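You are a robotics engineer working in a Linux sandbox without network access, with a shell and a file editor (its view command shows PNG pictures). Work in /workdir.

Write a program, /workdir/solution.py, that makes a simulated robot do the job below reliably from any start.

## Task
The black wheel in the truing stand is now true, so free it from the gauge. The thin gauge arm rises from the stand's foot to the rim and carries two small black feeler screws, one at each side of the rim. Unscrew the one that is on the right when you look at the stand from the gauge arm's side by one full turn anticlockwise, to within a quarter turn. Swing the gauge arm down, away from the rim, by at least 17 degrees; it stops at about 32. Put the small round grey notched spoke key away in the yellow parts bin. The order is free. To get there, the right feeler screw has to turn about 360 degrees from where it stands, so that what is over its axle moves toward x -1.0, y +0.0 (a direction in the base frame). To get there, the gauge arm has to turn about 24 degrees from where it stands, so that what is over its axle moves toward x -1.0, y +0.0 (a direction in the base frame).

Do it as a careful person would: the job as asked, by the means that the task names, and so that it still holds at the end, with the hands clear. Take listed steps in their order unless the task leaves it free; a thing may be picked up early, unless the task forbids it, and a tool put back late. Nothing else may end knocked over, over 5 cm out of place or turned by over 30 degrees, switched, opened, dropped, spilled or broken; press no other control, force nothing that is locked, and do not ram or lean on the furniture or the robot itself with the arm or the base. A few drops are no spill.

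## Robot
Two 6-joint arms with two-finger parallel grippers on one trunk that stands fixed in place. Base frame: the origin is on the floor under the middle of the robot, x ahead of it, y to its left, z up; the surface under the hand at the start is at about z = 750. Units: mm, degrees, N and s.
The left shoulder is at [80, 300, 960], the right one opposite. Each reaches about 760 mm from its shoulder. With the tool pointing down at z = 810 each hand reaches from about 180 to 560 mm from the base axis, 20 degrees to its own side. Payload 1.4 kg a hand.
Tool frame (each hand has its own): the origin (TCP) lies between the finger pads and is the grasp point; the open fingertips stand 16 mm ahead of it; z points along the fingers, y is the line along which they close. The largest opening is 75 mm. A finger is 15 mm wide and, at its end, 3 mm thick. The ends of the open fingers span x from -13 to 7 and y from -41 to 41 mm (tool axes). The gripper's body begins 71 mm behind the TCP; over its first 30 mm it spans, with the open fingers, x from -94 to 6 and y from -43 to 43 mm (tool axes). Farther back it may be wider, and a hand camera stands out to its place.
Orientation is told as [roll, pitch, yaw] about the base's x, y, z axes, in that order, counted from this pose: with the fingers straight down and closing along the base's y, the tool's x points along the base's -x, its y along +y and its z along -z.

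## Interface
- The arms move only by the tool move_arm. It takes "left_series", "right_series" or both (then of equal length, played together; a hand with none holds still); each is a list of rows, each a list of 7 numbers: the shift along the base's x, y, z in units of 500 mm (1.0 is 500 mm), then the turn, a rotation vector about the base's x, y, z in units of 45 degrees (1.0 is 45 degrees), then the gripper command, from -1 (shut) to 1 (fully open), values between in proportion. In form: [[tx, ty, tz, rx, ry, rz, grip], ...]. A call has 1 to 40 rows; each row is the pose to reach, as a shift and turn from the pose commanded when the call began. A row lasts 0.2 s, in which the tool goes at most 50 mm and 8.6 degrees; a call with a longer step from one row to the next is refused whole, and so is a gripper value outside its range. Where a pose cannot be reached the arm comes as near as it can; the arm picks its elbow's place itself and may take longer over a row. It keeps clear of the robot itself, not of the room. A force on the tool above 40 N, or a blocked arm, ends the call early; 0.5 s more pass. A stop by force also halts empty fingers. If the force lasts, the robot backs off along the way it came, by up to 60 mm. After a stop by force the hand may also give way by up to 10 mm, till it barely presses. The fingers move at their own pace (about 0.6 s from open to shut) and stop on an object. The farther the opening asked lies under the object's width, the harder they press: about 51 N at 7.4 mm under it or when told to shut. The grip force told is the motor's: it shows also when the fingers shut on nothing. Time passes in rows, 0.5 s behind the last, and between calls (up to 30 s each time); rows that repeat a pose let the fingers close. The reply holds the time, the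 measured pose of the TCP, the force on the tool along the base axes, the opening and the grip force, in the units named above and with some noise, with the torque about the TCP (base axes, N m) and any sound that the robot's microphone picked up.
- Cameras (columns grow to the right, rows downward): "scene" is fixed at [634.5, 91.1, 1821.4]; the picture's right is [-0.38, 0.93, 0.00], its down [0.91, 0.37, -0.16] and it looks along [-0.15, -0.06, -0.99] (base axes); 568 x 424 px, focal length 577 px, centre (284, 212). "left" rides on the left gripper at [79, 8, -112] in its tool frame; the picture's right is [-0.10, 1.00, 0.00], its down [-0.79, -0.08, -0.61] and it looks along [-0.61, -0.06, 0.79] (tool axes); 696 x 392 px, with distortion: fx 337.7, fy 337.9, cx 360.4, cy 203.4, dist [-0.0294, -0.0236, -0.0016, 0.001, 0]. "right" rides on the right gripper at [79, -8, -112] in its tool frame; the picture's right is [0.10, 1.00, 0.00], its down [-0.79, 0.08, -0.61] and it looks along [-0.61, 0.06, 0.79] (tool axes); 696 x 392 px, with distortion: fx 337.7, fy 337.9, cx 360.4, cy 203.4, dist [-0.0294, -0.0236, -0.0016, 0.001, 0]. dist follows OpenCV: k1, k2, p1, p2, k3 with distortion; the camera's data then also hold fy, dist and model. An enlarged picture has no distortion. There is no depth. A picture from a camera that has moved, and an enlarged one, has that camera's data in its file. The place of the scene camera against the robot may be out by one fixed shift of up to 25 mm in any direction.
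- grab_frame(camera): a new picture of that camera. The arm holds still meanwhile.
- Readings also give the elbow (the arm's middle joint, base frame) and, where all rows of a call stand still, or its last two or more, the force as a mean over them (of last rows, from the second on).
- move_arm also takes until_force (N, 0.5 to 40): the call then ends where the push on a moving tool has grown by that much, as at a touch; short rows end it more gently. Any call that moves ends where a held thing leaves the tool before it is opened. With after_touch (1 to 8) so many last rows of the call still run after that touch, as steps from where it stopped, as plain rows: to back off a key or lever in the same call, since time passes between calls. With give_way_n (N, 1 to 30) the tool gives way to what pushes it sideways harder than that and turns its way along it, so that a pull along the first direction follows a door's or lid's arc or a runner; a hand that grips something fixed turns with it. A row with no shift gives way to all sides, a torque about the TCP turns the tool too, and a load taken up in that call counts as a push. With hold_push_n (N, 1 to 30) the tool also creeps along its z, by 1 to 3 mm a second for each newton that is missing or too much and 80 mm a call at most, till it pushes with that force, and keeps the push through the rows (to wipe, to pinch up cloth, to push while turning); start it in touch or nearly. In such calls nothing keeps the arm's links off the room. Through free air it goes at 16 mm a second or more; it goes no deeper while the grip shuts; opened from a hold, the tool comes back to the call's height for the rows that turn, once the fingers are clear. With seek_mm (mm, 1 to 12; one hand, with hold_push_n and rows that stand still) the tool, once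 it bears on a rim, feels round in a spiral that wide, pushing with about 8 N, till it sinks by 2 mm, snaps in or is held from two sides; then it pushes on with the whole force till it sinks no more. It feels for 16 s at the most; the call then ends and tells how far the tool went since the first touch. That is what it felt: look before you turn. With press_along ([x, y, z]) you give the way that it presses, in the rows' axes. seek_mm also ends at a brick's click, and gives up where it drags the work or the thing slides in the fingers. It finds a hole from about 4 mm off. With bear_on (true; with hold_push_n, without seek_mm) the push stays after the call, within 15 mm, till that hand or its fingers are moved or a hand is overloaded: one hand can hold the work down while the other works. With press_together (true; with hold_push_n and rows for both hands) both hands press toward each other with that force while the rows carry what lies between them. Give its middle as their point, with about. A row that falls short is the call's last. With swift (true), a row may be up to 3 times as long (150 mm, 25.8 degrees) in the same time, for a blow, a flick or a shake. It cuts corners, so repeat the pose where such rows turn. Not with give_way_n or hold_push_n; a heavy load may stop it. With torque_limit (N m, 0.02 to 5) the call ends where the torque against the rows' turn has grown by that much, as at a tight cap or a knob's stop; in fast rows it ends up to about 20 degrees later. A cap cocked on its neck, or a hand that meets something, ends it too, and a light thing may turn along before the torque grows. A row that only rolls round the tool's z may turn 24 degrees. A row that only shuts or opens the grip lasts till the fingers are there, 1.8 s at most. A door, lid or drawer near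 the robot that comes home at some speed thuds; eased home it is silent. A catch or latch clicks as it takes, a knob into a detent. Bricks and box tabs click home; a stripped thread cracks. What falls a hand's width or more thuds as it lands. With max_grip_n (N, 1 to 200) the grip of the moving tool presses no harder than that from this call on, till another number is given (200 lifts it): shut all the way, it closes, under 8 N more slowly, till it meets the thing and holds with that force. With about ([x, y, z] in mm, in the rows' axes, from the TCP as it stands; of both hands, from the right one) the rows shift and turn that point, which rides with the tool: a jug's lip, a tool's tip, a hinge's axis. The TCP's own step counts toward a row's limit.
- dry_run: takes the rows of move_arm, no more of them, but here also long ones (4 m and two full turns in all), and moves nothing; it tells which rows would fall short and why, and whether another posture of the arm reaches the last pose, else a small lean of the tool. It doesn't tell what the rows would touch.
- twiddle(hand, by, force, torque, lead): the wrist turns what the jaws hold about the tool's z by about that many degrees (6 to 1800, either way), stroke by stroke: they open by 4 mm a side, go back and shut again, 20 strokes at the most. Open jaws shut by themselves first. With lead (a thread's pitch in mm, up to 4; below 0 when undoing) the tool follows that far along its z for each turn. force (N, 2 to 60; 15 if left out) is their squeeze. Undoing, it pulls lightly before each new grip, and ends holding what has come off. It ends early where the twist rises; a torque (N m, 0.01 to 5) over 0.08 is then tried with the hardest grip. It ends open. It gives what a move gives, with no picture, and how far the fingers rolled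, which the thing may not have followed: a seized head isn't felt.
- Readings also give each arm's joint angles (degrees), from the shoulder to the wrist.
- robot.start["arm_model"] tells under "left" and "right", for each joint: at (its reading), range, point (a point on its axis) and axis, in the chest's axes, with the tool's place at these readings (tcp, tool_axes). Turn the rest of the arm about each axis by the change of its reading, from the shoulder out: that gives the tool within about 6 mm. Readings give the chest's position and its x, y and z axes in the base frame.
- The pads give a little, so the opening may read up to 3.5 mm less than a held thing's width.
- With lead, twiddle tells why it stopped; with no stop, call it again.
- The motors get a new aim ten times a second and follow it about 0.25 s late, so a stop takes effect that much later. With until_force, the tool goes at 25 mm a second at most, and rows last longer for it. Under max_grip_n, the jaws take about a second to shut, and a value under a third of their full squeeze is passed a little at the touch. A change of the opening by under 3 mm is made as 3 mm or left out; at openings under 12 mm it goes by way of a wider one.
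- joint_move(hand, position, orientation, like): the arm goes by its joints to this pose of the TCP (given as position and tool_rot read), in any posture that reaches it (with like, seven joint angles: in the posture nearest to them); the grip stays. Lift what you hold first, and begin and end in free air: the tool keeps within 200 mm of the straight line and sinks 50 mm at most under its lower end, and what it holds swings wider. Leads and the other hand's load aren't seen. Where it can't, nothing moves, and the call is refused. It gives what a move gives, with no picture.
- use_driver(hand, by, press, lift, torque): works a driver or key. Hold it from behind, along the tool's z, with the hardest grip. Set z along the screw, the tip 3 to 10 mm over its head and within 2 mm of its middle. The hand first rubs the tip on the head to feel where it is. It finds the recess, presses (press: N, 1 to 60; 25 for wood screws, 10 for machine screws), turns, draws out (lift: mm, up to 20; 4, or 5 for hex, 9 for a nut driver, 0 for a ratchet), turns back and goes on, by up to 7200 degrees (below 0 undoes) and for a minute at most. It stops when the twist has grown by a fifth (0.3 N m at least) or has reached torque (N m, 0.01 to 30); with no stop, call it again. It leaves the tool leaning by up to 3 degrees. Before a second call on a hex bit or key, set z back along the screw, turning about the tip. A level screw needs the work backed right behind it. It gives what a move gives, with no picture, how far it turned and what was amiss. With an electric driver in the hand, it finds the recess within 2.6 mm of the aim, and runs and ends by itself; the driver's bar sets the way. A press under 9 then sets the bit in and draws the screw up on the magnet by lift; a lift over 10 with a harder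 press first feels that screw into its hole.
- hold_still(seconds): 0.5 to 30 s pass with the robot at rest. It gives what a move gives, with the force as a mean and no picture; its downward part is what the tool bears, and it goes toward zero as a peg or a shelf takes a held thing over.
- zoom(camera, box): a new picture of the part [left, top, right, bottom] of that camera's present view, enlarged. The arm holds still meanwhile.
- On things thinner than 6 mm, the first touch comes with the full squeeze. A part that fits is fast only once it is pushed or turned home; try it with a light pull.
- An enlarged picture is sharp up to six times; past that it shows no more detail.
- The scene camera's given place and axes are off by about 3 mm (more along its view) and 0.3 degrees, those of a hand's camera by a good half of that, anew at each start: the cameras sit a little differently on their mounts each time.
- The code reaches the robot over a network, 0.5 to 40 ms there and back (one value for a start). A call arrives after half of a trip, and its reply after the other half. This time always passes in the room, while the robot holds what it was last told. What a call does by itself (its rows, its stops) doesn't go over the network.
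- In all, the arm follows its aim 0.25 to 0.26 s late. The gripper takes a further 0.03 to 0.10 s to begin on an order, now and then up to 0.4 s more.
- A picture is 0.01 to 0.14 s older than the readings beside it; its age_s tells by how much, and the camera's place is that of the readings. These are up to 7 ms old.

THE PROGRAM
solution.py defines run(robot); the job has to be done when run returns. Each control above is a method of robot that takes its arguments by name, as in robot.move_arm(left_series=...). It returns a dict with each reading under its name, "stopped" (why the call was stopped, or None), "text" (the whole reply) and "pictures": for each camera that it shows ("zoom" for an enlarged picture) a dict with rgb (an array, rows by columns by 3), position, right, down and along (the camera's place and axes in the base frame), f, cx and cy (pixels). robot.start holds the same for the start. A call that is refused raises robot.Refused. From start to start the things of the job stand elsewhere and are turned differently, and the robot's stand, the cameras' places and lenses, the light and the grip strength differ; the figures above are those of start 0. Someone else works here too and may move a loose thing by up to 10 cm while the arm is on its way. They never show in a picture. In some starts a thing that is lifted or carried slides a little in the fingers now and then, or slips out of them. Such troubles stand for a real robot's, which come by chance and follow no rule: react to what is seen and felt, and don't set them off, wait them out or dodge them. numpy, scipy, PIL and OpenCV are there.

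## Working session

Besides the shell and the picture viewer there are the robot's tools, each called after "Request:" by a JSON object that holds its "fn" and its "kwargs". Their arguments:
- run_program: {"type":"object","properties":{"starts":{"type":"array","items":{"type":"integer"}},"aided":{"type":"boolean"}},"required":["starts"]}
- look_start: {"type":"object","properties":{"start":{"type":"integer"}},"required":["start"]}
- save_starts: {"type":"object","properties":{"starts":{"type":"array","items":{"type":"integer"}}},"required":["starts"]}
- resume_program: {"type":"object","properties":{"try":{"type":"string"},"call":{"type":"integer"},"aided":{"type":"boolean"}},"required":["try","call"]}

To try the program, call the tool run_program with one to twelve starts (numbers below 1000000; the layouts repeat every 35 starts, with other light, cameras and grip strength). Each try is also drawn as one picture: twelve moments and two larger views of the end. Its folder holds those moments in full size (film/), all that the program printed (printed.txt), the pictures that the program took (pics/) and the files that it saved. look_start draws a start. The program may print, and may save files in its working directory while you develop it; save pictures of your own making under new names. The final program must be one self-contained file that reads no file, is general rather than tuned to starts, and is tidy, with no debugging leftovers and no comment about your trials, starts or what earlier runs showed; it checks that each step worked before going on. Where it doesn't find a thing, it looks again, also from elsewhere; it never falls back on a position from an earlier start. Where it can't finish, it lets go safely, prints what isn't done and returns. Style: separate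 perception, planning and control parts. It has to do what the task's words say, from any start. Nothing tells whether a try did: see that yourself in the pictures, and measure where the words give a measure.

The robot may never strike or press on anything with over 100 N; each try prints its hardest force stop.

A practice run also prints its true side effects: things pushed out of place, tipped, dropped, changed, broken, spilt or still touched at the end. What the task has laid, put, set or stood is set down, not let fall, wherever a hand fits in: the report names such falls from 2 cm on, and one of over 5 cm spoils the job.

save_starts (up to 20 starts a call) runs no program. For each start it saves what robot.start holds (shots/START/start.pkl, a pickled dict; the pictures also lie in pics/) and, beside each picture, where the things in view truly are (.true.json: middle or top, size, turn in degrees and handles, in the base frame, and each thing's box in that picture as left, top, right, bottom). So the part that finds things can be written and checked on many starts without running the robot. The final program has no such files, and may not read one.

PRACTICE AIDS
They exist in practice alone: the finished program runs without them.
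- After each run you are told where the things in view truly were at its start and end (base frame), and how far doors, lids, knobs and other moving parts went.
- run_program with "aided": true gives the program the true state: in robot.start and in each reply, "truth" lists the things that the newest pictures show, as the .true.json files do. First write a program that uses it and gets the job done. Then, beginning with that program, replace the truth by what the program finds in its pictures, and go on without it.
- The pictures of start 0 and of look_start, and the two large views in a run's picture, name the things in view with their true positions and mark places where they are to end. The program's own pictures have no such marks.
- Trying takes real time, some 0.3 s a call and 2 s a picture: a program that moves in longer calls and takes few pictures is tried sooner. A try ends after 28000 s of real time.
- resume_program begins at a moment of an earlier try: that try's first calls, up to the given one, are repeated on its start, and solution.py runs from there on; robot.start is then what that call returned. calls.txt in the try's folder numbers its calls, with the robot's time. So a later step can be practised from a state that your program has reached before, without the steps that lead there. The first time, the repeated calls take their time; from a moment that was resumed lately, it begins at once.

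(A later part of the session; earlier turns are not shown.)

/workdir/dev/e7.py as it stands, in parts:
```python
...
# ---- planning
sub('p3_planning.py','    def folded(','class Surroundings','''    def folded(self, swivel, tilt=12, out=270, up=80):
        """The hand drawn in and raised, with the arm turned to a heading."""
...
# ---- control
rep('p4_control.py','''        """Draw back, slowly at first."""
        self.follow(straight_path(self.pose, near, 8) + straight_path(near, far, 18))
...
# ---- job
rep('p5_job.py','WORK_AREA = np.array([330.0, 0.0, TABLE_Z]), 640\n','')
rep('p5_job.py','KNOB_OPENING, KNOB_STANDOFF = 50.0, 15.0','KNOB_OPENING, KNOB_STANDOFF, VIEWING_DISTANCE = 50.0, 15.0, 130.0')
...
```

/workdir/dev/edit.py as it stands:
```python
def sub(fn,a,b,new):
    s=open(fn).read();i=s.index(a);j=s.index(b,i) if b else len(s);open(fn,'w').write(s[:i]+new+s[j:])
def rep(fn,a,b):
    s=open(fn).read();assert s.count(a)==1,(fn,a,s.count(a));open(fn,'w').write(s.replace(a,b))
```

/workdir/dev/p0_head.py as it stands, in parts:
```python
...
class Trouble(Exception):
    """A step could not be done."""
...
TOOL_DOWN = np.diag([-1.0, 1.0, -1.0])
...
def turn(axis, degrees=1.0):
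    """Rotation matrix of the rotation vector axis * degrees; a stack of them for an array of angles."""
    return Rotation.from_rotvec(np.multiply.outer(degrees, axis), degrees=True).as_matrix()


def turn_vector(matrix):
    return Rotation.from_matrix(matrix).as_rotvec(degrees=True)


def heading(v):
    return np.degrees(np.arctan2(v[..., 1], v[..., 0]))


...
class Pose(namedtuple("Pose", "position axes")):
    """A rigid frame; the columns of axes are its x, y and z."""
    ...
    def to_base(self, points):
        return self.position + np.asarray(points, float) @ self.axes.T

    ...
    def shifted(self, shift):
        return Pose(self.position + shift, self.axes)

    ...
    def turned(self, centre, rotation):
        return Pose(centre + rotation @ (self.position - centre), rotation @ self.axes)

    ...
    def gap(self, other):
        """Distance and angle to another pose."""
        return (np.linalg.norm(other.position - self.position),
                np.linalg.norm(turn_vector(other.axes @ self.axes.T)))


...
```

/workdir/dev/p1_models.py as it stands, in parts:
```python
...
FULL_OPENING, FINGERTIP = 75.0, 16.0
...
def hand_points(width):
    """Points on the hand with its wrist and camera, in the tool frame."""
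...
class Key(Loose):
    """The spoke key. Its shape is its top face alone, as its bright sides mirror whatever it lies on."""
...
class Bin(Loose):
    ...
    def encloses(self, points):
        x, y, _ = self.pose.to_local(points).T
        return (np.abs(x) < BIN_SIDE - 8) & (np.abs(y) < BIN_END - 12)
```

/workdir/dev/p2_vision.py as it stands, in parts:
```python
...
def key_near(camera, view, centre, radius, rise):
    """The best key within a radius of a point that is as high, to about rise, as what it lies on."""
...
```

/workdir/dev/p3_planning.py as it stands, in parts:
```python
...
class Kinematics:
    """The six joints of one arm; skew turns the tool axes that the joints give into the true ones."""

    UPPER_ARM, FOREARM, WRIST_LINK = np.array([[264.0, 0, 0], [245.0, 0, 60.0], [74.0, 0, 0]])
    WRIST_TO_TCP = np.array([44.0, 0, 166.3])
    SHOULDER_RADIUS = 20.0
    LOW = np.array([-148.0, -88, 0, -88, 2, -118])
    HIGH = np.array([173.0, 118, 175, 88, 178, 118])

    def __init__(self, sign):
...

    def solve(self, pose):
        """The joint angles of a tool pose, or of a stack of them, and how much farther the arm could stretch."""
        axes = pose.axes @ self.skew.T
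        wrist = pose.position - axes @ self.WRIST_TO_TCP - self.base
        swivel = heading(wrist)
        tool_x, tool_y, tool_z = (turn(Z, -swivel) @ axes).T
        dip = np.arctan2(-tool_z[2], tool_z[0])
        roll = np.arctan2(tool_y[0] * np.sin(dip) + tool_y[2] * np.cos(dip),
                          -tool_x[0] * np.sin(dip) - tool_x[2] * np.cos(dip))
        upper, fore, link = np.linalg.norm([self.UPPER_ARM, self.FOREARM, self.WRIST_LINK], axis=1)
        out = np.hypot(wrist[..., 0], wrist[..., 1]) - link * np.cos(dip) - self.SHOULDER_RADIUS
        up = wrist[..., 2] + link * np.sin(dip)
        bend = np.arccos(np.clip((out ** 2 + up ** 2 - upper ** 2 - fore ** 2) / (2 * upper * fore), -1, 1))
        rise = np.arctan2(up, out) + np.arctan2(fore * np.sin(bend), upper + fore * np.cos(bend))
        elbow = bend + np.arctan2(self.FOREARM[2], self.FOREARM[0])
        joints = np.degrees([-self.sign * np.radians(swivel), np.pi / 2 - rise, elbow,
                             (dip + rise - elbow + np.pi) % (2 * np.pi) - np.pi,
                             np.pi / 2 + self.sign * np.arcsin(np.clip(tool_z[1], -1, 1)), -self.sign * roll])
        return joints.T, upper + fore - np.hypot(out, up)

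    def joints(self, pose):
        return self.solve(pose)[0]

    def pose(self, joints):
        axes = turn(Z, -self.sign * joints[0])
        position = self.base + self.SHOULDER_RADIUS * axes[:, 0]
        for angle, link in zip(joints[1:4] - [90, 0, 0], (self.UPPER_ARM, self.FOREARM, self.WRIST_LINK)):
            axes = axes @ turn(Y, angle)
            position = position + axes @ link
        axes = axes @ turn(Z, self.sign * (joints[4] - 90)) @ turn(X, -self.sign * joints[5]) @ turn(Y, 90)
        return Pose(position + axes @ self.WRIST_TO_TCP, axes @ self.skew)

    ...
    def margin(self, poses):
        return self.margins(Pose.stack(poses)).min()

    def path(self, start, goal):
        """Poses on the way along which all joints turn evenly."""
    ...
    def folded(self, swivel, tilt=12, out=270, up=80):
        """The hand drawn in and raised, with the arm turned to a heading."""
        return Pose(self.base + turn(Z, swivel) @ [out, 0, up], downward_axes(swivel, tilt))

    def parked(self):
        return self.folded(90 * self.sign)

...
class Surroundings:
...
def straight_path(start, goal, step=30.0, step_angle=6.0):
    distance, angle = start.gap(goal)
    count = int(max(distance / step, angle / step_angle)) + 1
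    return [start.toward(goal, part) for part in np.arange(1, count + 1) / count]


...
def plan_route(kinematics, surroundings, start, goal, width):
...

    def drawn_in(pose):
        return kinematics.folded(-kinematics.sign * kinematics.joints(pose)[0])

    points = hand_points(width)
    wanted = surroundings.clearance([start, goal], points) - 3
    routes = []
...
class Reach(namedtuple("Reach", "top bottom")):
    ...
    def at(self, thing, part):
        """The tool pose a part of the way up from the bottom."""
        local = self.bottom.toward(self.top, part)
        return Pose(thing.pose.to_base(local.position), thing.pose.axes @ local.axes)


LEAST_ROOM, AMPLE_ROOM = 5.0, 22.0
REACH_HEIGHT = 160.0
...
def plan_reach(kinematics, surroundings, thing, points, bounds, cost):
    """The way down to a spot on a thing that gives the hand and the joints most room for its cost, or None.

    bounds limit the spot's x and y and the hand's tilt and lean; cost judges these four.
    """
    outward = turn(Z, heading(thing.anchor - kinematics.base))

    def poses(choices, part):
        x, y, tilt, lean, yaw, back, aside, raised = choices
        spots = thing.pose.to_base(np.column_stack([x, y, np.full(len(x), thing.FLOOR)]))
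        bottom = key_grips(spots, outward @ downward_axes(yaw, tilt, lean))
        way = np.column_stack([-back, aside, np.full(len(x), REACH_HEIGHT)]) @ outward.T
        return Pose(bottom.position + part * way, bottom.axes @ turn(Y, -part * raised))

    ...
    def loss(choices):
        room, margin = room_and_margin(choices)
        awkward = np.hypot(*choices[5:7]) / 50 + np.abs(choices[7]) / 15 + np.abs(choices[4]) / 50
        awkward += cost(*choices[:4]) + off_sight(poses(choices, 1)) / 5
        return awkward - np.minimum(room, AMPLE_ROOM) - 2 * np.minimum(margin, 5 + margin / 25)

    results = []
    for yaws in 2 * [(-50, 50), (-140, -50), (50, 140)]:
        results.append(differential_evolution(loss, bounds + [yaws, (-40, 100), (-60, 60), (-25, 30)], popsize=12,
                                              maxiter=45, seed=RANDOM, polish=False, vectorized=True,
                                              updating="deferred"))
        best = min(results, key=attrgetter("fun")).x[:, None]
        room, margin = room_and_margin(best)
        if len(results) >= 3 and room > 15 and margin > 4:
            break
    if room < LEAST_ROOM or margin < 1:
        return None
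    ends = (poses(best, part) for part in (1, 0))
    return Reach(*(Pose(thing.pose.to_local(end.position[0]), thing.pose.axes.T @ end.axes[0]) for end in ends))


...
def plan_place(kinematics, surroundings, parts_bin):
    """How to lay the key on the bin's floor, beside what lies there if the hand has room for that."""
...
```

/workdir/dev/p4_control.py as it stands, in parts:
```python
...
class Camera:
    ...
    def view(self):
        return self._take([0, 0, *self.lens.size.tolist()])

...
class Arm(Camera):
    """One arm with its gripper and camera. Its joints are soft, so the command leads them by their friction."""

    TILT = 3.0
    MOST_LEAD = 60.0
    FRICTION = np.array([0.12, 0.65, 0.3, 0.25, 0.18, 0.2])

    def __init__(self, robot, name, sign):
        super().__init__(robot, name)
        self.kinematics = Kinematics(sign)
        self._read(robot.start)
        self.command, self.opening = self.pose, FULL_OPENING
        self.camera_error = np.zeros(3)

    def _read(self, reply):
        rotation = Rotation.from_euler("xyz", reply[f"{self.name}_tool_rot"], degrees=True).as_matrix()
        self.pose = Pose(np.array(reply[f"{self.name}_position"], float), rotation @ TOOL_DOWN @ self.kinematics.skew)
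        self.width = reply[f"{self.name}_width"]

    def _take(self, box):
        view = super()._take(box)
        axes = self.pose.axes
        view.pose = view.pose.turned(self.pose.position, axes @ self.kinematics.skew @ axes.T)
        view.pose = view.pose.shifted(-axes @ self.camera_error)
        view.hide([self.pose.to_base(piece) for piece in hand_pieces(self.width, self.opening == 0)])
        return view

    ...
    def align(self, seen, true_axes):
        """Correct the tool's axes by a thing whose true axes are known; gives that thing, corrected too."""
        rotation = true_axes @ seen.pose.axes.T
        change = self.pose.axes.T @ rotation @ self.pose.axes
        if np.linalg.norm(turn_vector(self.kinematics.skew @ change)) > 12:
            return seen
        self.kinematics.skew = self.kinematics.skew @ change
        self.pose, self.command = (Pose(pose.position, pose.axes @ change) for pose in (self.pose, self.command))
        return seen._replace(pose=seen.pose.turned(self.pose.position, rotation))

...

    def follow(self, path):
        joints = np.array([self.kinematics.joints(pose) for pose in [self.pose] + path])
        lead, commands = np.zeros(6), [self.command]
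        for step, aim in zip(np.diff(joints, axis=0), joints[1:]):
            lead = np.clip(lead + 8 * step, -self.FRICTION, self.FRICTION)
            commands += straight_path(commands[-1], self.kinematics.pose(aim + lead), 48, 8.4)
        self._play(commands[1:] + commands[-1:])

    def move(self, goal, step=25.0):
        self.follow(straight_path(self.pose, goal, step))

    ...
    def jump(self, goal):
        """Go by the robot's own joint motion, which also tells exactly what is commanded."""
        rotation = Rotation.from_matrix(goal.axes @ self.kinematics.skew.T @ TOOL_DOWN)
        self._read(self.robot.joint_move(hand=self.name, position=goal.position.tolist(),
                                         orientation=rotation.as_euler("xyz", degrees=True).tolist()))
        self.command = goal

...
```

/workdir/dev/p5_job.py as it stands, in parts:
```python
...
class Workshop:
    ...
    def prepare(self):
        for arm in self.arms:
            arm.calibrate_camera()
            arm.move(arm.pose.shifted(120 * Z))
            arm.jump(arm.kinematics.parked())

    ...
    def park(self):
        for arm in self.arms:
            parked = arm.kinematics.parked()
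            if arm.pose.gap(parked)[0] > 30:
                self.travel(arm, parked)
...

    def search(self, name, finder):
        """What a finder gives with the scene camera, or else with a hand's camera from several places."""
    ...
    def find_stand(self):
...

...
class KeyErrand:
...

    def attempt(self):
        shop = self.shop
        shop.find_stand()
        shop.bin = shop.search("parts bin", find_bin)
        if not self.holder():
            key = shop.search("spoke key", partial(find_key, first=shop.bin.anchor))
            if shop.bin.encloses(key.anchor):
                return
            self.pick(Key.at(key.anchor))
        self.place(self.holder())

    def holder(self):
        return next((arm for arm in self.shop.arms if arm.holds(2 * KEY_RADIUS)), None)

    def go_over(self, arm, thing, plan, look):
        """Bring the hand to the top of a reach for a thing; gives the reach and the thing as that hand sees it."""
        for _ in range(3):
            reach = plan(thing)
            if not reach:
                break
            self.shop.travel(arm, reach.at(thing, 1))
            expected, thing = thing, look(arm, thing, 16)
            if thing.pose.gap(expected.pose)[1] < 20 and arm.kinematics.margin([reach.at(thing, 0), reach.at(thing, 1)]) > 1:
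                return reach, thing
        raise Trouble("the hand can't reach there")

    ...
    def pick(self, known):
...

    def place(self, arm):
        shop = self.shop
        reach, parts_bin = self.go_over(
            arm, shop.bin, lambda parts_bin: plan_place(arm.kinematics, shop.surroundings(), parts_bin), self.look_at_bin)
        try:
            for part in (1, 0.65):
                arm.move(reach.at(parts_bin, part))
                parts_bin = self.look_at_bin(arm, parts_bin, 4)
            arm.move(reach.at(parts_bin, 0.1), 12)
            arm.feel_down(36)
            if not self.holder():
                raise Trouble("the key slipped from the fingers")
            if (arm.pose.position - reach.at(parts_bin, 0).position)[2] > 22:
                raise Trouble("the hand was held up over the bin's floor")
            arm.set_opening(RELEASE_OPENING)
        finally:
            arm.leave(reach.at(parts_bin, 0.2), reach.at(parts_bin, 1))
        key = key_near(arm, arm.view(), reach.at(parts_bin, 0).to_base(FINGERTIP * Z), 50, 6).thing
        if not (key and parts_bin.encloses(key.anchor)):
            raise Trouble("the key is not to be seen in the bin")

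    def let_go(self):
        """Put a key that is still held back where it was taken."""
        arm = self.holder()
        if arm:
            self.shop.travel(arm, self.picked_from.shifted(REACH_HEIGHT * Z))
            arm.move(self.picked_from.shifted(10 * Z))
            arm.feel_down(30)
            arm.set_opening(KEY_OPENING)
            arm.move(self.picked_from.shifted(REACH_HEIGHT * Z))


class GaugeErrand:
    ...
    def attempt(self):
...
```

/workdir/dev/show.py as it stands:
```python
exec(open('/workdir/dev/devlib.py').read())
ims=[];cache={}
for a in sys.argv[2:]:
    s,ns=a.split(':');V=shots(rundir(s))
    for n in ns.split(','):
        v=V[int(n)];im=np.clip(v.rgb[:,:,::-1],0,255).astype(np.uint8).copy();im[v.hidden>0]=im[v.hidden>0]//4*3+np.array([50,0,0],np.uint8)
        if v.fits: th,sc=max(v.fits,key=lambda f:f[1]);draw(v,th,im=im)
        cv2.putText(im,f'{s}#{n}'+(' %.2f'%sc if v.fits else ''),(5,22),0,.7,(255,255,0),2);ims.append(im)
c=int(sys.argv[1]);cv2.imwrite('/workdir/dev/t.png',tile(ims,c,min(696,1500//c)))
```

```bash
cd /workdir; grep -h -o '"name": "spoke nipple"[^}]*"now": [-0-9.]*' shots/*/pics/*.true.json | grep -o '"now.*' | sort | uniq -c; echo 52; sed -n 5,34p runs/014_start52/log.txt | cut -c1-150; echo 37; grep -B9 -A4 -m1 EXC runs/014_start37/log.txt | cut -c1-150; for s in 62 44 48; do echo $s; grep -B9 -A8 -m1 EXC runs/014_start$s/log.txt | cut -c1-130; done
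```

```text
     81 "now": -15.0
     15 "now": -190.0
     21 "now": -40.0
      3 "now": -55.0
     18 "now": 0.0
52
   1 #2 stand 0.72 knob [ 710.2  -68.8 1013.6] d [ 2.2  0.1 -6.3] rot [-0.3  0.1  0.1] swing 0.0 backed -0.01
   2 #5 bin 0.991 [632.6 311.5 763.2] yaw 64.7 d [-2.1 -2.2 13.2] rot [-0.2 -0.3 -0.2]
   2 #8 key 0.20 [578.5 315.3 749.8] d [ 0.5  0.3 -0.2] rot [ 0. -0.  0.]
   2 #9 key 0.19 [616.5 321.4 750.3] d [1.  0.4 0.3] rot [ 0. -0. -0.]
   2 #10 key 0.20 [599.2 339.  750.5] d [ 0.2 -0.   0.5] rot [ 0.  0. -0.]
   2 #12 key 0.95 [539.7 113.  754.5] d [-0.8 -0.5  4.5] rot [-0. -0.  0.]
   2 opening 56.0 -> 56.0 0.1
   2 reach [539.7 113.1 766. ] [-115.5    0.2    0. ] top [500.6 140.4 926. ] [-115.5   -1.1    0. ] room 40 margin 5
   3    l t22 30 at [498.6 140.2 926. ] miss [-2.  -0.2 -0. ] 0.4 w 56.0 F [-1.  -0.4  0. ]
   3 #14 key 0.94 [539.2 132.4 745.8] d [-1.4 -1.1 -4.2] rot [2.3 3.4 0. ]
   3    skew [-4.  -0.6 -0.1] anchor [549.7 125.3 748.9] in tool [  7.3  41.3 180.1]
   3 reach [549.7 125.4 765. ] [72.6 -0.3  0. ] top [516.6 117.4 925. ] [72.6 -0.4 -0. ] room 40 margin 5
   3    l t29 30 at [517.  117.6 924. ] miss [ 0.4  0.2 -1. ] 0.1 w 56.0 F [-2.3  1.5 -0.5]
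   3 #16 key 0.95 [526.7 134.4 744.7] d [ 0.   0.6 -4.2] rot [ 3.9  6.  -0. ]
   3    skew [ 2.9  1.3 -0.1] anchor [545.6 122.2 746. ] in tool [-20.1  -3.9 179.2]
   4 reach [545.6 122.2 762. ] [-100.4    0.     0. ] top [509.8 146.1 922. ] [-100.4   -0.3    0. ] room 40 margin 6
   4    l t36 28 at [508.6 147.2 923.5] miss [-1.2  1.1  1.5] 0.4 w 56.0 F [-1.9  1.7 -2. ]
   4 #18 key 0.94 [530.7 136.4 744.5] d [-2.4 -0.3 -1.5] rot [3.9 5.9 0. ]
   4    skew [-3.6 -1.5 -0.1] anchor [549.  124.3 748.9] in tool [ -7.9  24.6 178.8]
   4 EXC attempt Trouble("the hand can't reach there")
   4    l t43 28 at [  60.   571.  1040.4] miss [-0.   1.   0.4] 0.6 w 56.0 F [0.3 3.2 1. ]
   5 #20 bin 0.989 [632.6 311.6 763.1] yaw 64.7 d [-2.2 -2.1 13.1] rot [-0.2 -0.3 -0.2]
   5 #23 key 0.22 [578.4 315.1 750. ] d [0.4 0.1 0. ] rot [0. 0. 0.]
   5 #24 key 0.21 [616.7 324.3 750.2] d [1.2 0.3 0.2] rot [0. 0. 0.]
   5 #25 key 0.19 [598.5 339.  751.1] d [-0.5 -0.   1.1] rot [ 0. -0. -0.]
   5 #27 key 0.94 [539.6 113.  754.4] d [-0.9 -0.5  4.4] rot [-0. -0.  0.]
   5 opening 56.0 -> 56.0 0.0
   6 reach [539.7 113.1 766. ] [85.3 -0.4  0. ] top [495.7 108.5 926. ] [85.3 -1.5  0. ] room 38 margin 14
   6    l t52 26 at [493.9 107.4 925.7] miss [-1.8 -1.1 -0.3] 0.3 w 56.0 F [-5.6  2.8 -0.1]
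   6 #29 key 0.95 [526.1 133.9 741.4] d [ 0.5  3.4 -8.6] rot [4.  5.8 0. ]
37
   0 left cam err [-0.1 -0.2 -0.8]
   0 EXC follow Trouble("the left arm didn't get there: a pose is out of reach")
   0    l t5 13 at [  56.5  567.1 1040.9] miss [-3.5 -2.9  0.9] 1.0 w 74.9 F [0.  1.8 1.8]
   0    r t10 16 at [  60.1 -570.1 1041.5] miss [ 0.1 -0.1  1.5] 0.6 w 74.9 F [ 0.8  1.5 -2.1]
   1 #2 stand 0.88 knob [ 540.1  403.1 1031.6] d [-12.3 -16.2  11.7] rot [-0.  -0.  -3.1] swing -0.0 backed -0.21
   2 #5 bin 0.995 [238.5 610.3 754.7] yaw -50.4 d [-2.6  2.7  4.7] rot [  0.3   0.1 179.8]
62
  18    l t61 1 at [508.2 410.2 773.8] miss [1.3 0.3 4.4] 0.1 w 33.6 F [ 1.1 -0.9  3.5]
  18    l t62 1 at [508.1 410.1 773.5] miss [1.2 0.2 7.1] 0.3 w 33.6 F [-2.3  0.2  4.7]
  18    relaxed [508.  410.2 774. ]
  18 touch True [508.  410.2 774. ]
  18 opening 44.0 -> 44.4 0.1
  18    l t67 12 at [512.3 406.3 926. ] miss [ 0.1  0.1 -3.7] 0.6 w 44.4 F [ 0.8 -1.3 -1.2]
  18 #29 key 0.47 [519.8 381.7 750.9] d [ 0.2 -0.9 -3. ] rot [ 2.4 -0.  -0. ]
  18 #30 key 0.31 [519.8 369.9 753.3] d [ 0.1 -0.7 -0.6] rot [0.6 2.3 0. ]
  18 #31 key 0.33 [536.8 440.7 759.8] d [-2.4  1.1  6. ] rot [1.6 0.2 0. ]
  18 EXC attempt Trouble('the key is not to be seen in the bin')
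  18    l t72 19 at [  59.9  569.4 1040.3] miss [-0.1 -0.6  0.3] 0.1 w 44.4 F [0.2 2.9 1.8]
  19 #33 bin 0.991 [584.3 375.8 758.9] yaw 64.2 d [-0.4 -2.4  8.9] rot [-0.2 -0.2 -0.1]
  19 #36 key 0.99 [513.3 414.8 757.7] d [-0.2 -0.7  7.7] rot [ 0. -0. -0.]
  19 DONE KeyErrand
  19 knobplan 1 swing_path 24.0 [90.   9.  -3.3]
  19 knobplan -1 swing_path 24.0 [45.  18.  12.1]
  19 knobplan -1 retreat_path 130.0 [45.  15.  14.5]
  19 opening 50.0 -> 49.9 0.1
44
  17    l t60 1 at [522.2 289.6 773.5] miss [-0.9  0.5  3.1] 0.3 w 33.2 F [-11.8  -0.2   2.3]
  18    l t61 1 at [522.9 288.5 773.1] miss [-0.2 -0.6  5.7] 0.1 w 33.2 F [-0.9  0.   4.6]
  18    relaxed [523.  289.7 774.2]
  18 touch True [523.  289.7 774.2]
  18 opening 44.0 -> 44.3 0.1
  18    l t67 12 at [526.6 289.3 928. ] miss [-0.5 -0.1 -1.7] 0.3 w 44.3 F [6.6 0.7 2.2]
  18 #29 key 0.55 [528.  289.9 750.3] d [-1.1  0.4 -3.4] rot [-1.8  6.1  0. ]
  18 #30 key 0.29 [528.  313.5 749.6] d [ 0.4  0.  -4.2] rot [-0.9  2.7  0. ]
  18 #31 key 0.25 [550.2 275.3 754.3] d [-1.4  0.8  0.5] rot [-0.6  1.2 -0. ]
  18 EXC attempt Trouble('the key is not to be seen in the bin')
  18    l t73 22 at [  59.8  569.3 1040. ] miss [-0.2 -0.7  0. ] 0.5 w 44.3 F [1.2 2.8 1.7]
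  18 #33 bin 0.990 [592.6 302.1 760.6] yaw 103.6 d [-4.6 -0.7 10.6] rot [ 0.1 -0.1 -0.4]
  18 #36 key 0.97 [517.7 287.5 757.4] d [-0.3 -0.5  7.4] rot [ 0. -0. -0.]
  18 DONE KeyErrand
  18 knobplan 1 swing_path 24.0 [90.  0. -7.]
  18 knobplan -1 swing_path 24.0 [45.  24.  14.8]
  19 knobplan -1 retreat_path 130.0 [45.  27.  14.9]
  19 opening 50.0 -> 50.0 0.0
48
  12    l t59 1 at [535.5 333.3 779.5] miss [ 0.3 -0.2  4.4] 0.2 w 33.4 F [-2.4 -0.7  3.6]
  12    l t60 1 at [535.3 333.2 779. ] miss [ 0.1 -0.3  6.9] 0.1 w 33.4 F [-4.5 -0.3  4. ]
  12    relaxed [535.6 332.9 780.2]
  12 touch True [535.6 332.9 780.2]
  12 opening 44.0 -> 44.4 0.0
  12    l t66 12 at [533.9 333.6 934.8] miss [-2.2  0.3 -2.9] 0.5 w 44.4 F [ 1.5  0.4 -1.7]
  12 #23 key 0.27 [574.9 349.9 759.2] d [ 0.8  1.  -2.5] rot [ 2.  -1.5 -0. ]
  12 #24 key 0.29 [558.1 385.7 770.1] d [-4.  -0.8  8.4] rot [ 1.8  1.8 -0. ]
  12 #25 key 0.25 [587.5 310.7 760.7] d [ 1.3 -0.8 -1. ] rot [-1.7  1.3 -0. ]
  12 EXC attempt Trouble('the key is not to be seen in the bin')
  12    l t71 21 at [  60.2  569.6 1041.7] miss [ 0.2 -0.4  1.7] 0.3 w 44.4 F [0.3 5.8 4.4]
  13 #27 bin 0.992 [609.7 368.7 760.2] yaw 108.5 d [ 4.1 -0.4 10.2] rot [ 0.3 -0.1 -0.4]
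  13 #30 key 0.98 [529.7 343.8 756.4] d [-0.3 -1.2  6.4] rot [0. 0. 0.]
  13 DONE KeyErrand
  13 knobplan 1 swing_path 24.0 [90.  18.   2.5]
  13 knobplan -1 swing_path 24.0 [45. 21. 13.]
  13 knobplan -1 retreat_path 130.0 [45.  15.  14.5]
  13 opening 50.0 -> 49.9 0.1
```

```bash
cd /workdir/dev; python show.py 3 62:28,29 44:28 44:29 48:22,23
```

```text
(no output)
```

View /workdir/dev/t.png

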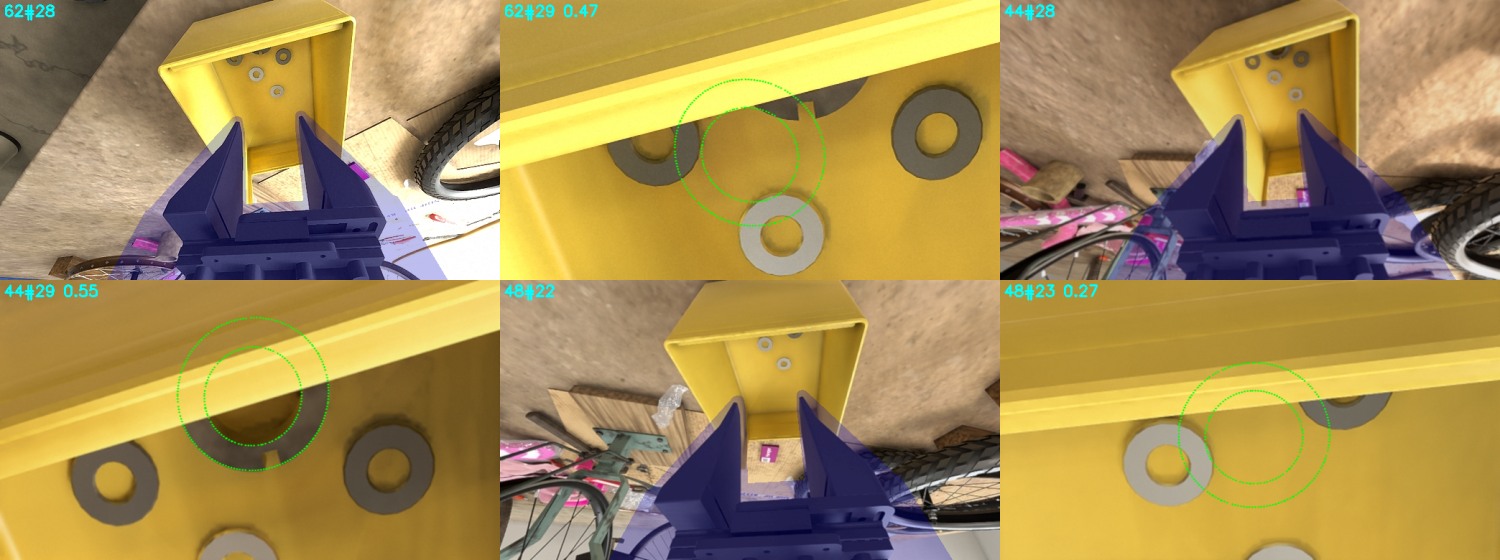

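```bash
cd /workdir/dev; cat > e8.py <<'E'
exec(open('edit.py').read())
f='p3_planning.py'
rep(f,'"""The six joints of one arm; skew turns the tool axes that the joints give into the true ones."""',
 '"""The six joints of one arm. The tool is truly turned by skew from what they give; it swivels with the arm."""')
rep(f,'''    def solve(self, pose):''','''    def swivel(self, position):
        return heading(position - self.base)

    def skew_at(self, position):
        swivel = turn(Z, self.swivel(position))
        return swivel @ self.skew @ swivel.swapaxes(-1, -2)

    def true_pose(self, read):
        return Pose(read.position, self.skew_at(read.position) @ read.axes)

    def read_pose(self, true):
        return Pose(true.position, self.skew_at(true.position).swapaxes(-1, -2) @ true.axes)

    def solve(self, pose):''')
rep(f,'axes = pose.axes @ self.skew.T','axes = self.read_pose(pose).axes')
rep(f,'return Pose(position + axes @ self.WRIST_TO_TCP, axes @ self.skew)','return self.true_pose(Pose(position + axes @ self.WRIST_TO_TCP, axes))')
rep(f,'''    def parked(self):''','''    def drawn_in(self, pose):
        return self.folded(self.swivel(pose.position))

    def parked(self):''')
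rep(f,'''    def drawn_in(pose):
        return kinematics.folded(-kinematics.sign * kinematics.joints(pose)[0])

    points = hand_points(width)
''','''    points, drawn_in = hand_points(width), kinematics.drawn_in
''')
rep(f,'outward = turn(Z, heading(thing.anchor - kinematics.base))','outward = turn(Z, kinematics.swivel(thing.anchor))')
rep(f,'return awkward - np.minimum(room, AMPLE_ROOM) - 2 * np.minimum(margin, 5 + margin / 25)',
 'return awkward - np.minimum(room, AMPLE_ROOM) - 2 * np.minimum(margin, 5) - np.minimum(margin, 14) / 2')
f='p4_control.py'
rep(f,'''        self.pose = Pose(np.array(reply[f"{self.name}_position"], float), rotation @ TOOL_DOWN @ self.kinematics.skew)
''','''        self.pose = self.kinematics.true_pose(Pose(np.array(reply[f"{self.name}_position"]), rotation @ TOOL_DOWN))
''')
rep(f,'''        axes = self.pose.axes
        view.pose = view.pose.turned(self.pose.position, axes @ self.kinematics.skew @ axes.T)
        view.pose = view.pose.shifted(-axes @ self.camera_error)
''','''        view.pose = view.pose.turned(self.pose.position, self.kinematics.skew_at(self.pose.position))
        view.pose = view.pose.shifted(-self.pose.axes @ self.camera_error)
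''')
sub(f,'        rotation = true_axes @ seen','    def follow(','''        kinematics, rotation = self.kinematics, true_axes @ seen.pose.axes.T
        swivel = turn(Z, kinematics.swivel(self.pose.position))
        skew = swivel.T @ rotation @ swivel @ kinematics.skew
        if np.linalg.norm(turn_vector(skew)) > self.MOST_SKEW:
            return seen
        readings = [kinematics.read_pose(pose) for pose in (self.pose, self.command)]
        kinematics.skew = skew
        self.pose, self.command = map(kinematics.true_pose, readings)
        return seen._replace(pose=seen.pose.turned(self.pose.position, rotation))

    def _play(self, commands):
        for first in range(0, len(commands), 40):
            batch = commands[first:first + 40]
            start, *aims = map(self.kinematics.read_pose, [self.command] + batch)
            rows = [np.r_[(aim.position - start.position) / 500, turn_vector(aim.axes @ start.axes.T) / 45,
                          2 * self.opening / FULL_OPENING - 1].tolist() for aim in aims]
            reply = self.robot.move_arm(**{f"{self.name}_series": rows})
            self._read(reply)
            stopped = reply["stopped"] or "short by" in reply["text"] and "a pose is out of reach"
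            self.command = self.pose if stopped else batch[-1]
            if stopped:
                raise Trouble(f"the {self.name} arm didn't get there: {stopped}")

''')
rep(f,'    MOST_LEAD = 60.0\n','    MOST_LEAD, MOST_SKEW = 60.0, 12.0\n')
rep(f,'self.kinematics.pose(aim + lead), 48, 8.4)','self.kinematics.pose(aim + lead), 48, 7.8)')
rep(f,'Rotation.from_matrix(goal.axes @ self.kinematics.skew.T @ TOOL_DOWN)','Rotation.from_matrix(self.kinematics.read_pose(goal).axes @ TOOL_DOWN)')
f='p5_job.py'
rep(f,'''            arm.move(arm.pose.shifted(120 * Z))
''','''        for arm in self.arms:
            arm.follow(arm.kinematics.path(arm.pose, arm.kinematics.drawn_in(arm.pose)))
''')
sub(f,'    def attempt(self):\n        shop = self.shop\n        shop.find_stand()','    def holder','''    def attempt(self):
        shop = self.shop
        shop.find_stand()
        shop.bin = shop.search("parts bin", find_bin)
        if not self.holder():
            key = self.find()
            if shop.bin.encloses(key.anchor):
                return
            self.pick(Key.at(key.anchor))
        if not shop.bin.encloses((self.place(self.holder()) or self.find()).anchor):
            raise Trouble("the key didn't stay in the bin")

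    def find(self):
        self.shop.park()
        return self.shop.search("spoke key", partial(find_key, first=self.shop.bin.anchor))

''')
rep(f,'''    def place(self, arm):
''','''    def place(self, arm):
        """Lay the key on the bin's floor; gives it as the hand then sees it, or None where a wall is in the way."""
''')
sub(f,'        key = key_near(arm, arm.view(), reach.at','    def let_go','''        return key_near(arm, arm.view(), reach.at(parts_bin, 0).to_base(FINGERTIP * Z), 30, 6).thing

''')
E
python e8.py; grep -n "skew" p*.py | cut -c1-140; sed -i 's/,*contents)/)/' t_plan.py; cat t_plan.py
```

```text
p3_planning.py:6:    """The six joints of one arm. The tool is truly turned by skew from what they give; it swivels with the arm."""
p3_planning.py:17:        self.skew = np.eye(3)
p3_planning.py:22:    def skew_at(self, position):
p3_planning.py:24:        return swivel @ self.skew @ swivel.swapaxes(-1, -2)
p3_planning.py:27:        return Pose(read.position, self.skew_at(read.position) @ read.axes)
p3_planning.py:30:        return Pose(true.position, self.skew_at(true.position).swapaxes(-1, -2) @ true.axes)
p4_control.py:49:        view.pose = view.pose.turned(self.pose.position, self.kinematics.skew_at(self.pose.position))
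p4_control.py:61:        skew = swivel.T @ rotation @ swivel @ kinematics.skew
p4_control.py:62:        if np.linalg.norm(turn_vector(skew)) > self.MOST_SKEW:
p4_control.py:65:        kinematics.skew = skew
exec(open('/workdir/dev/devlib.py').read())
kin=Kinematics(1)
def att(p):
    e=Rotation.from_matrix(p.axes@TOOL_DOWN).as_euler('xyz',degrees=True);return np.round([e[2],-e[1],e[0]]).astype(int)
for s in map(int,sys.argv[1:] or range(35)):
    st,b=true_stand(s),true_bin(s);T=truth_of(s);key=Key.at(T['round spoke key']['centre']);S=Surroundings([st,b])
    W=[t['centre'] for c in ['scene','left'] for t in json.load(open(f'/workdir/shots/{s}/pics/000_{c}.true.json'))['things'] if t['name']=='axle washer']
    W=b.pose.to_local(W);C=np.vstack([W+turn(Z,a)@[11,0,0] for a in range(0,360,45)])
    t0=time.time();p=plan_pick(kin,S,key);t1=time.time();q=plan_place(kin,S,b,C);t2=time.time()
    def info(r,th,w):
        if not r: return None
        ps=[r.at(th,x) for x in np.linspace(0,1,21)]
        return '%s room %.0f marg %.0f top %s'%(att(ps[0]),S.clearance(ps,hand_points(w)),kin.margin(ps),(ps[-1].position-ps[0].position)[:2].round().astype(int))
    sp=q and q.bottom.to_base([0,0,16])[:2]
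    print(s,'pick',info(p,key,56),'| bin',b.anchor[:2].astype(int),int(T['yellow parts bin']['yaw']),q and sp.astype(int),info(q,b,45),q and int(np.linalg.norm(C[:,:2]-sp,axis=1).min()),'%.0f %.0f'%(t1-t0,t2-t1),flush=True)
```

```bash
cd /workdir/dev; cat > e9.py <<'E'
exec(open('edit.py').read())
f='p4_control.py'
sub(f,'    def _play(','    def move(','''    def _play(self, commands):
        aims = [self.kinematics.read_pose(self.command)]
        for command in commands:
            aims += straight_path(aims[-1], self.kinematics.read_pose(command), *self.LONGEST_ROW)
        for first in range(0, len(aims) - 1, 40):
            start, *batch = aims[first:first + 41]
            rows = [np.r_[(aim.position - start.position) / 500, turn_vector(aim.axes @ start.axes.T) / 45,
                          2 * self.opening / FULL_OPENING - 1].tolist() for aim in batch]
            reply = self.robot.move_arm(**{f"{self.name}_series": rows})
            self._read(reply)
            stopped = reply["stopped"] or "short by" in reply["text"] and "a pose is out of reach"
            self.command = self.pose if stopped else self.kinematics.true_pose(batch[-1])
            if stopped:
                raise Trouble(f"the {self.name} arm didn't get there: {stopped}")

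    def follow(self, path):
        joints = np.array([self.kinematics.joints(pose) for pose in [self.pose] + path])
        lead, commands = np.zeros(6), []
        for step, aim in zip(np.diff(joints, axis=0), joints[1:]):
            lead = np.clip(lead + 8 * step, -self.FRICTION, self.FRICTION)
            commands.append(self.kinematics.pose(aim + lead))
        self._play(commands + commands[-1:])

''')
rep(f,'    MOST_LEAD, MOST_SKEW','    LONGEST_ROW = 48.0, 8.4\n    MOST_LEAD, MOST_SKEW')
rep('t_plan.py','plan_place(kin,S,b,C)','plan_place(kin,S,b._replace(contents=C))')
E
python e9.py; (python t_plan.py 2 4 15 17 23 27 9 13 22 26 6 0 > a.txt &  python t_plan.py 1 3 5 7 8 10 11 12 14 16 18 19 20 21 24 25 28 29 30 31 32 33 34 > b.txt; wait); cat a.txt b.txt
```

```text
2 pick [25  0  0] room 33 marg 22 top [-4  1] | bin [243 595] -51 [ -1 -50] [39 -1  1] room 23 marg 21 top [-3 -2] 41 1 4
4 pick [-130  -18    0] room 22 marg 15 top [-40  12] | bin [651 309] -2 None None None 1 6
15 pick [-135  -14    0] room 22 marg 14 top [-13   7] | bin [646 257] 172 None None None 1 6
17 pick [-16  16   0] room 40 marg 14 top [-62   6] | bin [639 320] 65 None None None 1 5
23 pick [-19  28   0] room 34 marg 14 top [-76  41] | bin [641 297] -8 [ 31 -75] [ 82   1 -22] room 14 marg 5 top [-40   1] 67 1 6
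27 pick [-14   6   0] room 27 marg 14 top [-38   9] | bin [577 377] 64 [ 2 81] [-28  -5   6] room 10 marg 13 top [-3 -5] 30 1 6
9 pick [-23  12   0] room 22 marg 14 top [-49  -2] | bin [597 303] 104 [13 80] [13  3  0] room 7 marg 14 top [-3 -7] 39 1 6
13 pick [-124  -18    0] room 22 marg 14 top [-19   3] | bin [614 356] 109 [-4 81] [18  4 -1] room 7 marg 9 top [0 0] 35 1 6
22 pick [-79   0   0] room 22 marg 16 top [-23  12] | bin [600 346] 108 [ 3 81] [20  2 -3] room 7 marg 13 top [-4  3] 30 1 6
26 pick [-124  -10    0] room 22 marg 15 top [ -3 -10] | bin [617 288] 170 [-26 -50] [-98 -15  17] room 18 marg 6 top [-31 -21] 52 1 3
6 pick [-140  -17    0] room 22 marg 8 top [-46  -4] | bin [599 269] 6 [ 23 -53] [ 95 -10 -14] room 21 marg 6 top [-21  20] 43 1 3
0 pick [-20  10   0] room 28 marg 14 top [-41  25] | bin [595 295] -94 [  1 -66] [-4  7 -1] room 23 marg 14 top [-3  1] 56 1 3
1 pick [-136  -21    0] room 31 marg 8 top [-30  16] | bin [630 280] -90 [  2 -55] [ 2 20 -1] room 21 marg 14 top [-25  13] 45 1 3
3 pick [-139  -13    0] room 23 marg 8 top [-37  13] | bin [607 276] 17 [ 26 -41] [103  -5 -18] room 18 marg 12 top [-39  47] 34 1 3
5 pick [-16   0   0] room 40 marg 15 top [-11  15] | bin [540 360] -88 [  0 -59] [3 5 0] room 22 marg 14 top [0 0] 49 1 3
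7 pick [-10   0   0] room 38 marg 14 top [-10  10] | bin [556 321] -83 [  2 -70] [ 7  7 -1] room 22 marg 18 top [-1 -4] 60 1 3
8 pick [-29   7   0] room 40 marg 14 top [-59  -8] | bin [611 266] -96 [ -1 -66] [-7 12  0] room 22 marg 16 top [-21  -2] 57 1 3
10 pick [-32   0   0] room 23 marg 15 top [-12  19] | bin [573 267] -171 [-22 -65] [-82   3  13] room 20 marg 13 top [-27  17] 90 1 3
11 pick [-8 17  0] room 21 marg 14 top [-71  -1] | bin [587 349] -97 [ -5 -72] [-7  7  3] room 23 marg 14 top [-2 -1] 64 1 3
12 pick [-43   2   0] room 22 marg 13 top [-45  -9] | bin [589 290] -88 [ -1 -70] [2 3 0] room 22 marg 14 top [0 1] 60 1 3
14 pick [78 -1  0] room 40 marg 14 top [-47  13] | bin [608 243] -112 [  1 -65] [-22  13  -1] room 21 marg 14 top [-10   5] 55 1 3
16 pick [89  0  0] room 40 marg 14 top [-44  10] | bin [568 363] -102 [  0 -66] [-11  11   0] room 22 marg 15 top [-4 -2] 57 1 3
18 pick [-34   2   0] room 40 marg 14 top [-22  34] | bin [580 230] -90 [  0 -65] [1 9 0] room 22 marg 14 top [-1  5] 55 1 3
19 pick [-23  21   0] room 40 marg 14 top [-62  25] | bin [580 280] -90 [  0 -59] [ 0 12  0] room 21 marg 14 top [-8  7] 50 1 3
20 pick [-129  -13    0] room 23 marg 14 top [-42   6] | bin [570 293] -82 [  1 -64] [ 8 11 -1] room 22 marg 16 top [-9  7] 54 1 3
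21 pick [-23   6   0] room 31 marg 15 top [-30  21] | bin [509 289] 65 [ -3 -47] [-24  12  -2] room 16 marg 15 top [-72  34] 40 1 4
24 pick [-30  25   0] room 40 marg 14 top [-65  39] | bin [592 248] -125 [  0 -61] [-36  14   0] room 22 marg 14 top [-21  11] 51 1 3
25 pick [-21   3   0] room 40 marg 15 top [-33  26] | bin [603 286] -109 [  0 -60] [-19  11   0] room 23 marg 14 top [-17   9] 50 1 3
28 pick [-28   5   0] room 30 marg 14 top [-37  15] | bin [601 314] 24 [ 20 -49] [112  -9 -13] room 21 marg 7 top [-27  23] 39 1 3
29 pick [-70   0   0] room 23 marg 15 top [-24  14] | bin [499 285] 25 [-2 75] [-64 -20  -1] room 22 marg 14 top [ 1 -8] 30 1 3
30 pick [-108   -7    0] room 22 marg 21 top [1 1] | bin [557 333] 179 [-22 -36] [-91   0  14] room 22 marg 14 top [-16  -4] 39 1 3
31 pick [-124  -20    0] room 22 marg 17 top [-2 -3] | bin [548 273] 97 [ 2 81] [  5 -10  -4] room 15 marg 13 top [  0 -11] 30 1 4
32 pick [-24  23   0] room 40 marg 14 top [-67  59] | bin [580 280] -90 [  0 -64] [-1  9  0] room 22 marg 14 top [-7  6] 54 1 3
33 pick [-27  10   0] room 24 marg 14 top [-42  19] | bin [507 292] -67 [  0 -50] [23  0  0] room 22 marg 14 top [-2 -1] 41 1 3
34 pick [-24   0   0] room 32 marg 15 top [-22  26] | bin [530 279] -79 [  2 -71] [11  0 -1] room 22 marg 15 top [-6 -5] 61 1 4
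```

```bash
cd /workdir/dev; python - <<'E'
exec(open('edit.py').read())
rep('p3_planning.py','''        return awkward - np.minimum(room, AMPLE_ROOM) - 2 * np.minimum(margin, 5) - np.minimum(margin, 14) / 2
''','''        needed = 3 * np.minimum(room, NEEDED_ROOM) + 7 * np.minimum(margin, NEEDED_MARGIN)
        return awkward - needed - np.minimum(room, AMPLE_ROOM) - np.minimum(margin, AMPLE_MARGIN) / 2
''')
rep('p3_planning.py','LEAST_ROOM, AMPLE_ROOM = 5.0, 22.0','LEAST_ROOM, NEEDED_ROOM, AMPLE_ROOM = 5.0, 16.0, 22.0\nLEAST_MARGIN, NEEDED_MARGIN, AMPLE_MARGIN = 1.0, 5.0, 14.0')
rep('p3_planning.py','room > 15 and margin > 4:','room > NEEDED_ROOM - 1 and margin > NEEDED_MARGIN - 1:')
rep('p3_planning.py','or margin < 1:','or margin < LEAST_MARGIN:')
rep('p5_job.py','''            if thing.pose.gap(expected.pose)[1] < 20 and arm.kinematics.margin([reach.at(thing, 0), reach.at(thing, 1)]) > 1:
''','''            margin = arm.kinematics.margin([reach.at(thing, 0), reach.at(thing, 1)])
            if margin > LEAST_MARGIN and thing.pose.gap(expected.pose)[1] < 20:
''')
E
(python t_plan.py 4 15 17 23 27 9 13 4 15 17 > a.txt &  python t_plan.py 22 26 6 31 21 3 28 4 15 17 > b.txt; wait); cat a.txt b.txt
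```

```text
4 pick [-128  -18    0] room 22 marg 14 top [-39   7] | bin [651 309] -2 [ 35 -75] [ 88  -3 -25] room 10 marg 5 top [-39   1] 69 0 6
15 pick [-87  11   0] room 22 marg 14 top [-61  35] | bin [646 257] 172 [-33 -47] [-97  -7  24] room 11 marg 5 top [-37 -10] 54 1 6
17 pick [-18  18   0] room 40 marg 16 top [-74  15] | bin [639 320] 65 [  6 -79] [-24  45   4] room 16 marg 7 top [ 1 -5] 68 0 2
23 pick [-19  29   0] room 40 marg 15 top [-87  21] | bin [641 297] -8 [ 31 -68] [ 82   2 -22] room 14 marg 5 top [-39  -8] 60 0 5
27 pick [-21   7   0] room 36 marg 15 top [-50  22] | bin [577 377] 64 [13 77] [-30 -12   9] room 15 marg 5 top [ 1 -4] 21 0 3
9 pick [-32  12   0] room 25 marg 14 top [-61  -7] | bin [597 303] 104 [ 8 80] [15 -4 -1] room 11 marg 5 top [ -6 -13] 35 0 6
13 pick [-125  -19    0] room 23 marg 15 top [-31   7] | bin [614 356] 109 [-38   5] [109  -3 -10] room 10 marg 9 top [-61 -22] 28 1 6
4 pick [-130  -19    0] room 23 marg 15 top [-41  20] | bin [651 309] -2 [ 35 -76] [ 88  -4 -25] room 9 marg 5 top [-42  34] 69 1 6
15 pick [-85  11   0] room 21 marg 14 top [-52  29] | bin [646 257] 172 [-33 -14] [-98  -1  24] room 12 marg 5 top [-40   8] 37 1 5
17 pick [-20  17   0] room 40 marg 15 top [-80  -9] | bin [639 320] 65 [-37   3] [ 67   2 -15] room 6 marg 6 top [-32  -4] 29 0 5
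22 pick [-74   0   0] room 23 marg 14 top [-27  -3] | bin [600 346] 108 [-24 -79] [ 14  42 -14] room 16 marg 17 top [-1  1] 77 1 3
26 pick [-123  -12    0] room 24 marg 17 top [-8 -4] | bin [617 288] 170 [-26 -31] [-100   -5   17] room 18 marg 6 top [-28  -7] 39 0 4
6 pick [-139  -17    0] room 23 marg 8 top [-42 -12] | bin [599 269] 6 [ 23 -52] [ 96  -2 -13] room 20 marg 8 top [-31  18] 43 1 3
31 pick [-119  -21    0] room 24 marg 14 top [-6 -1] | bin [548 273] 97 [ 1 74] [  5 -13  -1] room 20 marg 6 top [16 -9] 26 1 3
21 pick [-23   5   0] room 28 marg 14 top [-39  10] | bin [509 289] 65 [16 72] [-24 -19  10] room 22 marg 15 top [28 -7] 35 1 3
3 pick [-138  -23    0] room 25 marg 11 top [-38  11] | bin [607 276] 17 [ 22 -47] [107 -13 -14] room 21 marg 9 top [-22  21] 37 1 3
28 pick [-24   5   0] room 27 marg 14 top [-74  -5] | bin [601 314] 24 [ 21 -50] [112  -7 -14] room 22 marg 7 top [-15   3] 40 0 3
4 pick [-128  -20    0] room 25 marg 14 top [-41  -1] | bin [651 309] -2 [ 34 -39] [ 88   8 -25] room 11 marg 5 top [-38  13] 35 0 5
15 pick [-92  11   0] room 22 marg 13 top [-38  42] | bin [646 257] 172 [-33 -29] [-98  -2  24] room 12 marg 5 top [-40 -15] 43 1 6
17 pick [-19  16   0] room 40 marg 13 top [-77  10] | bin [639 320] 65 [ 10 -75] [-23  47   2] room 17 marg 6 top [  8 -37] 64 0 4
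```

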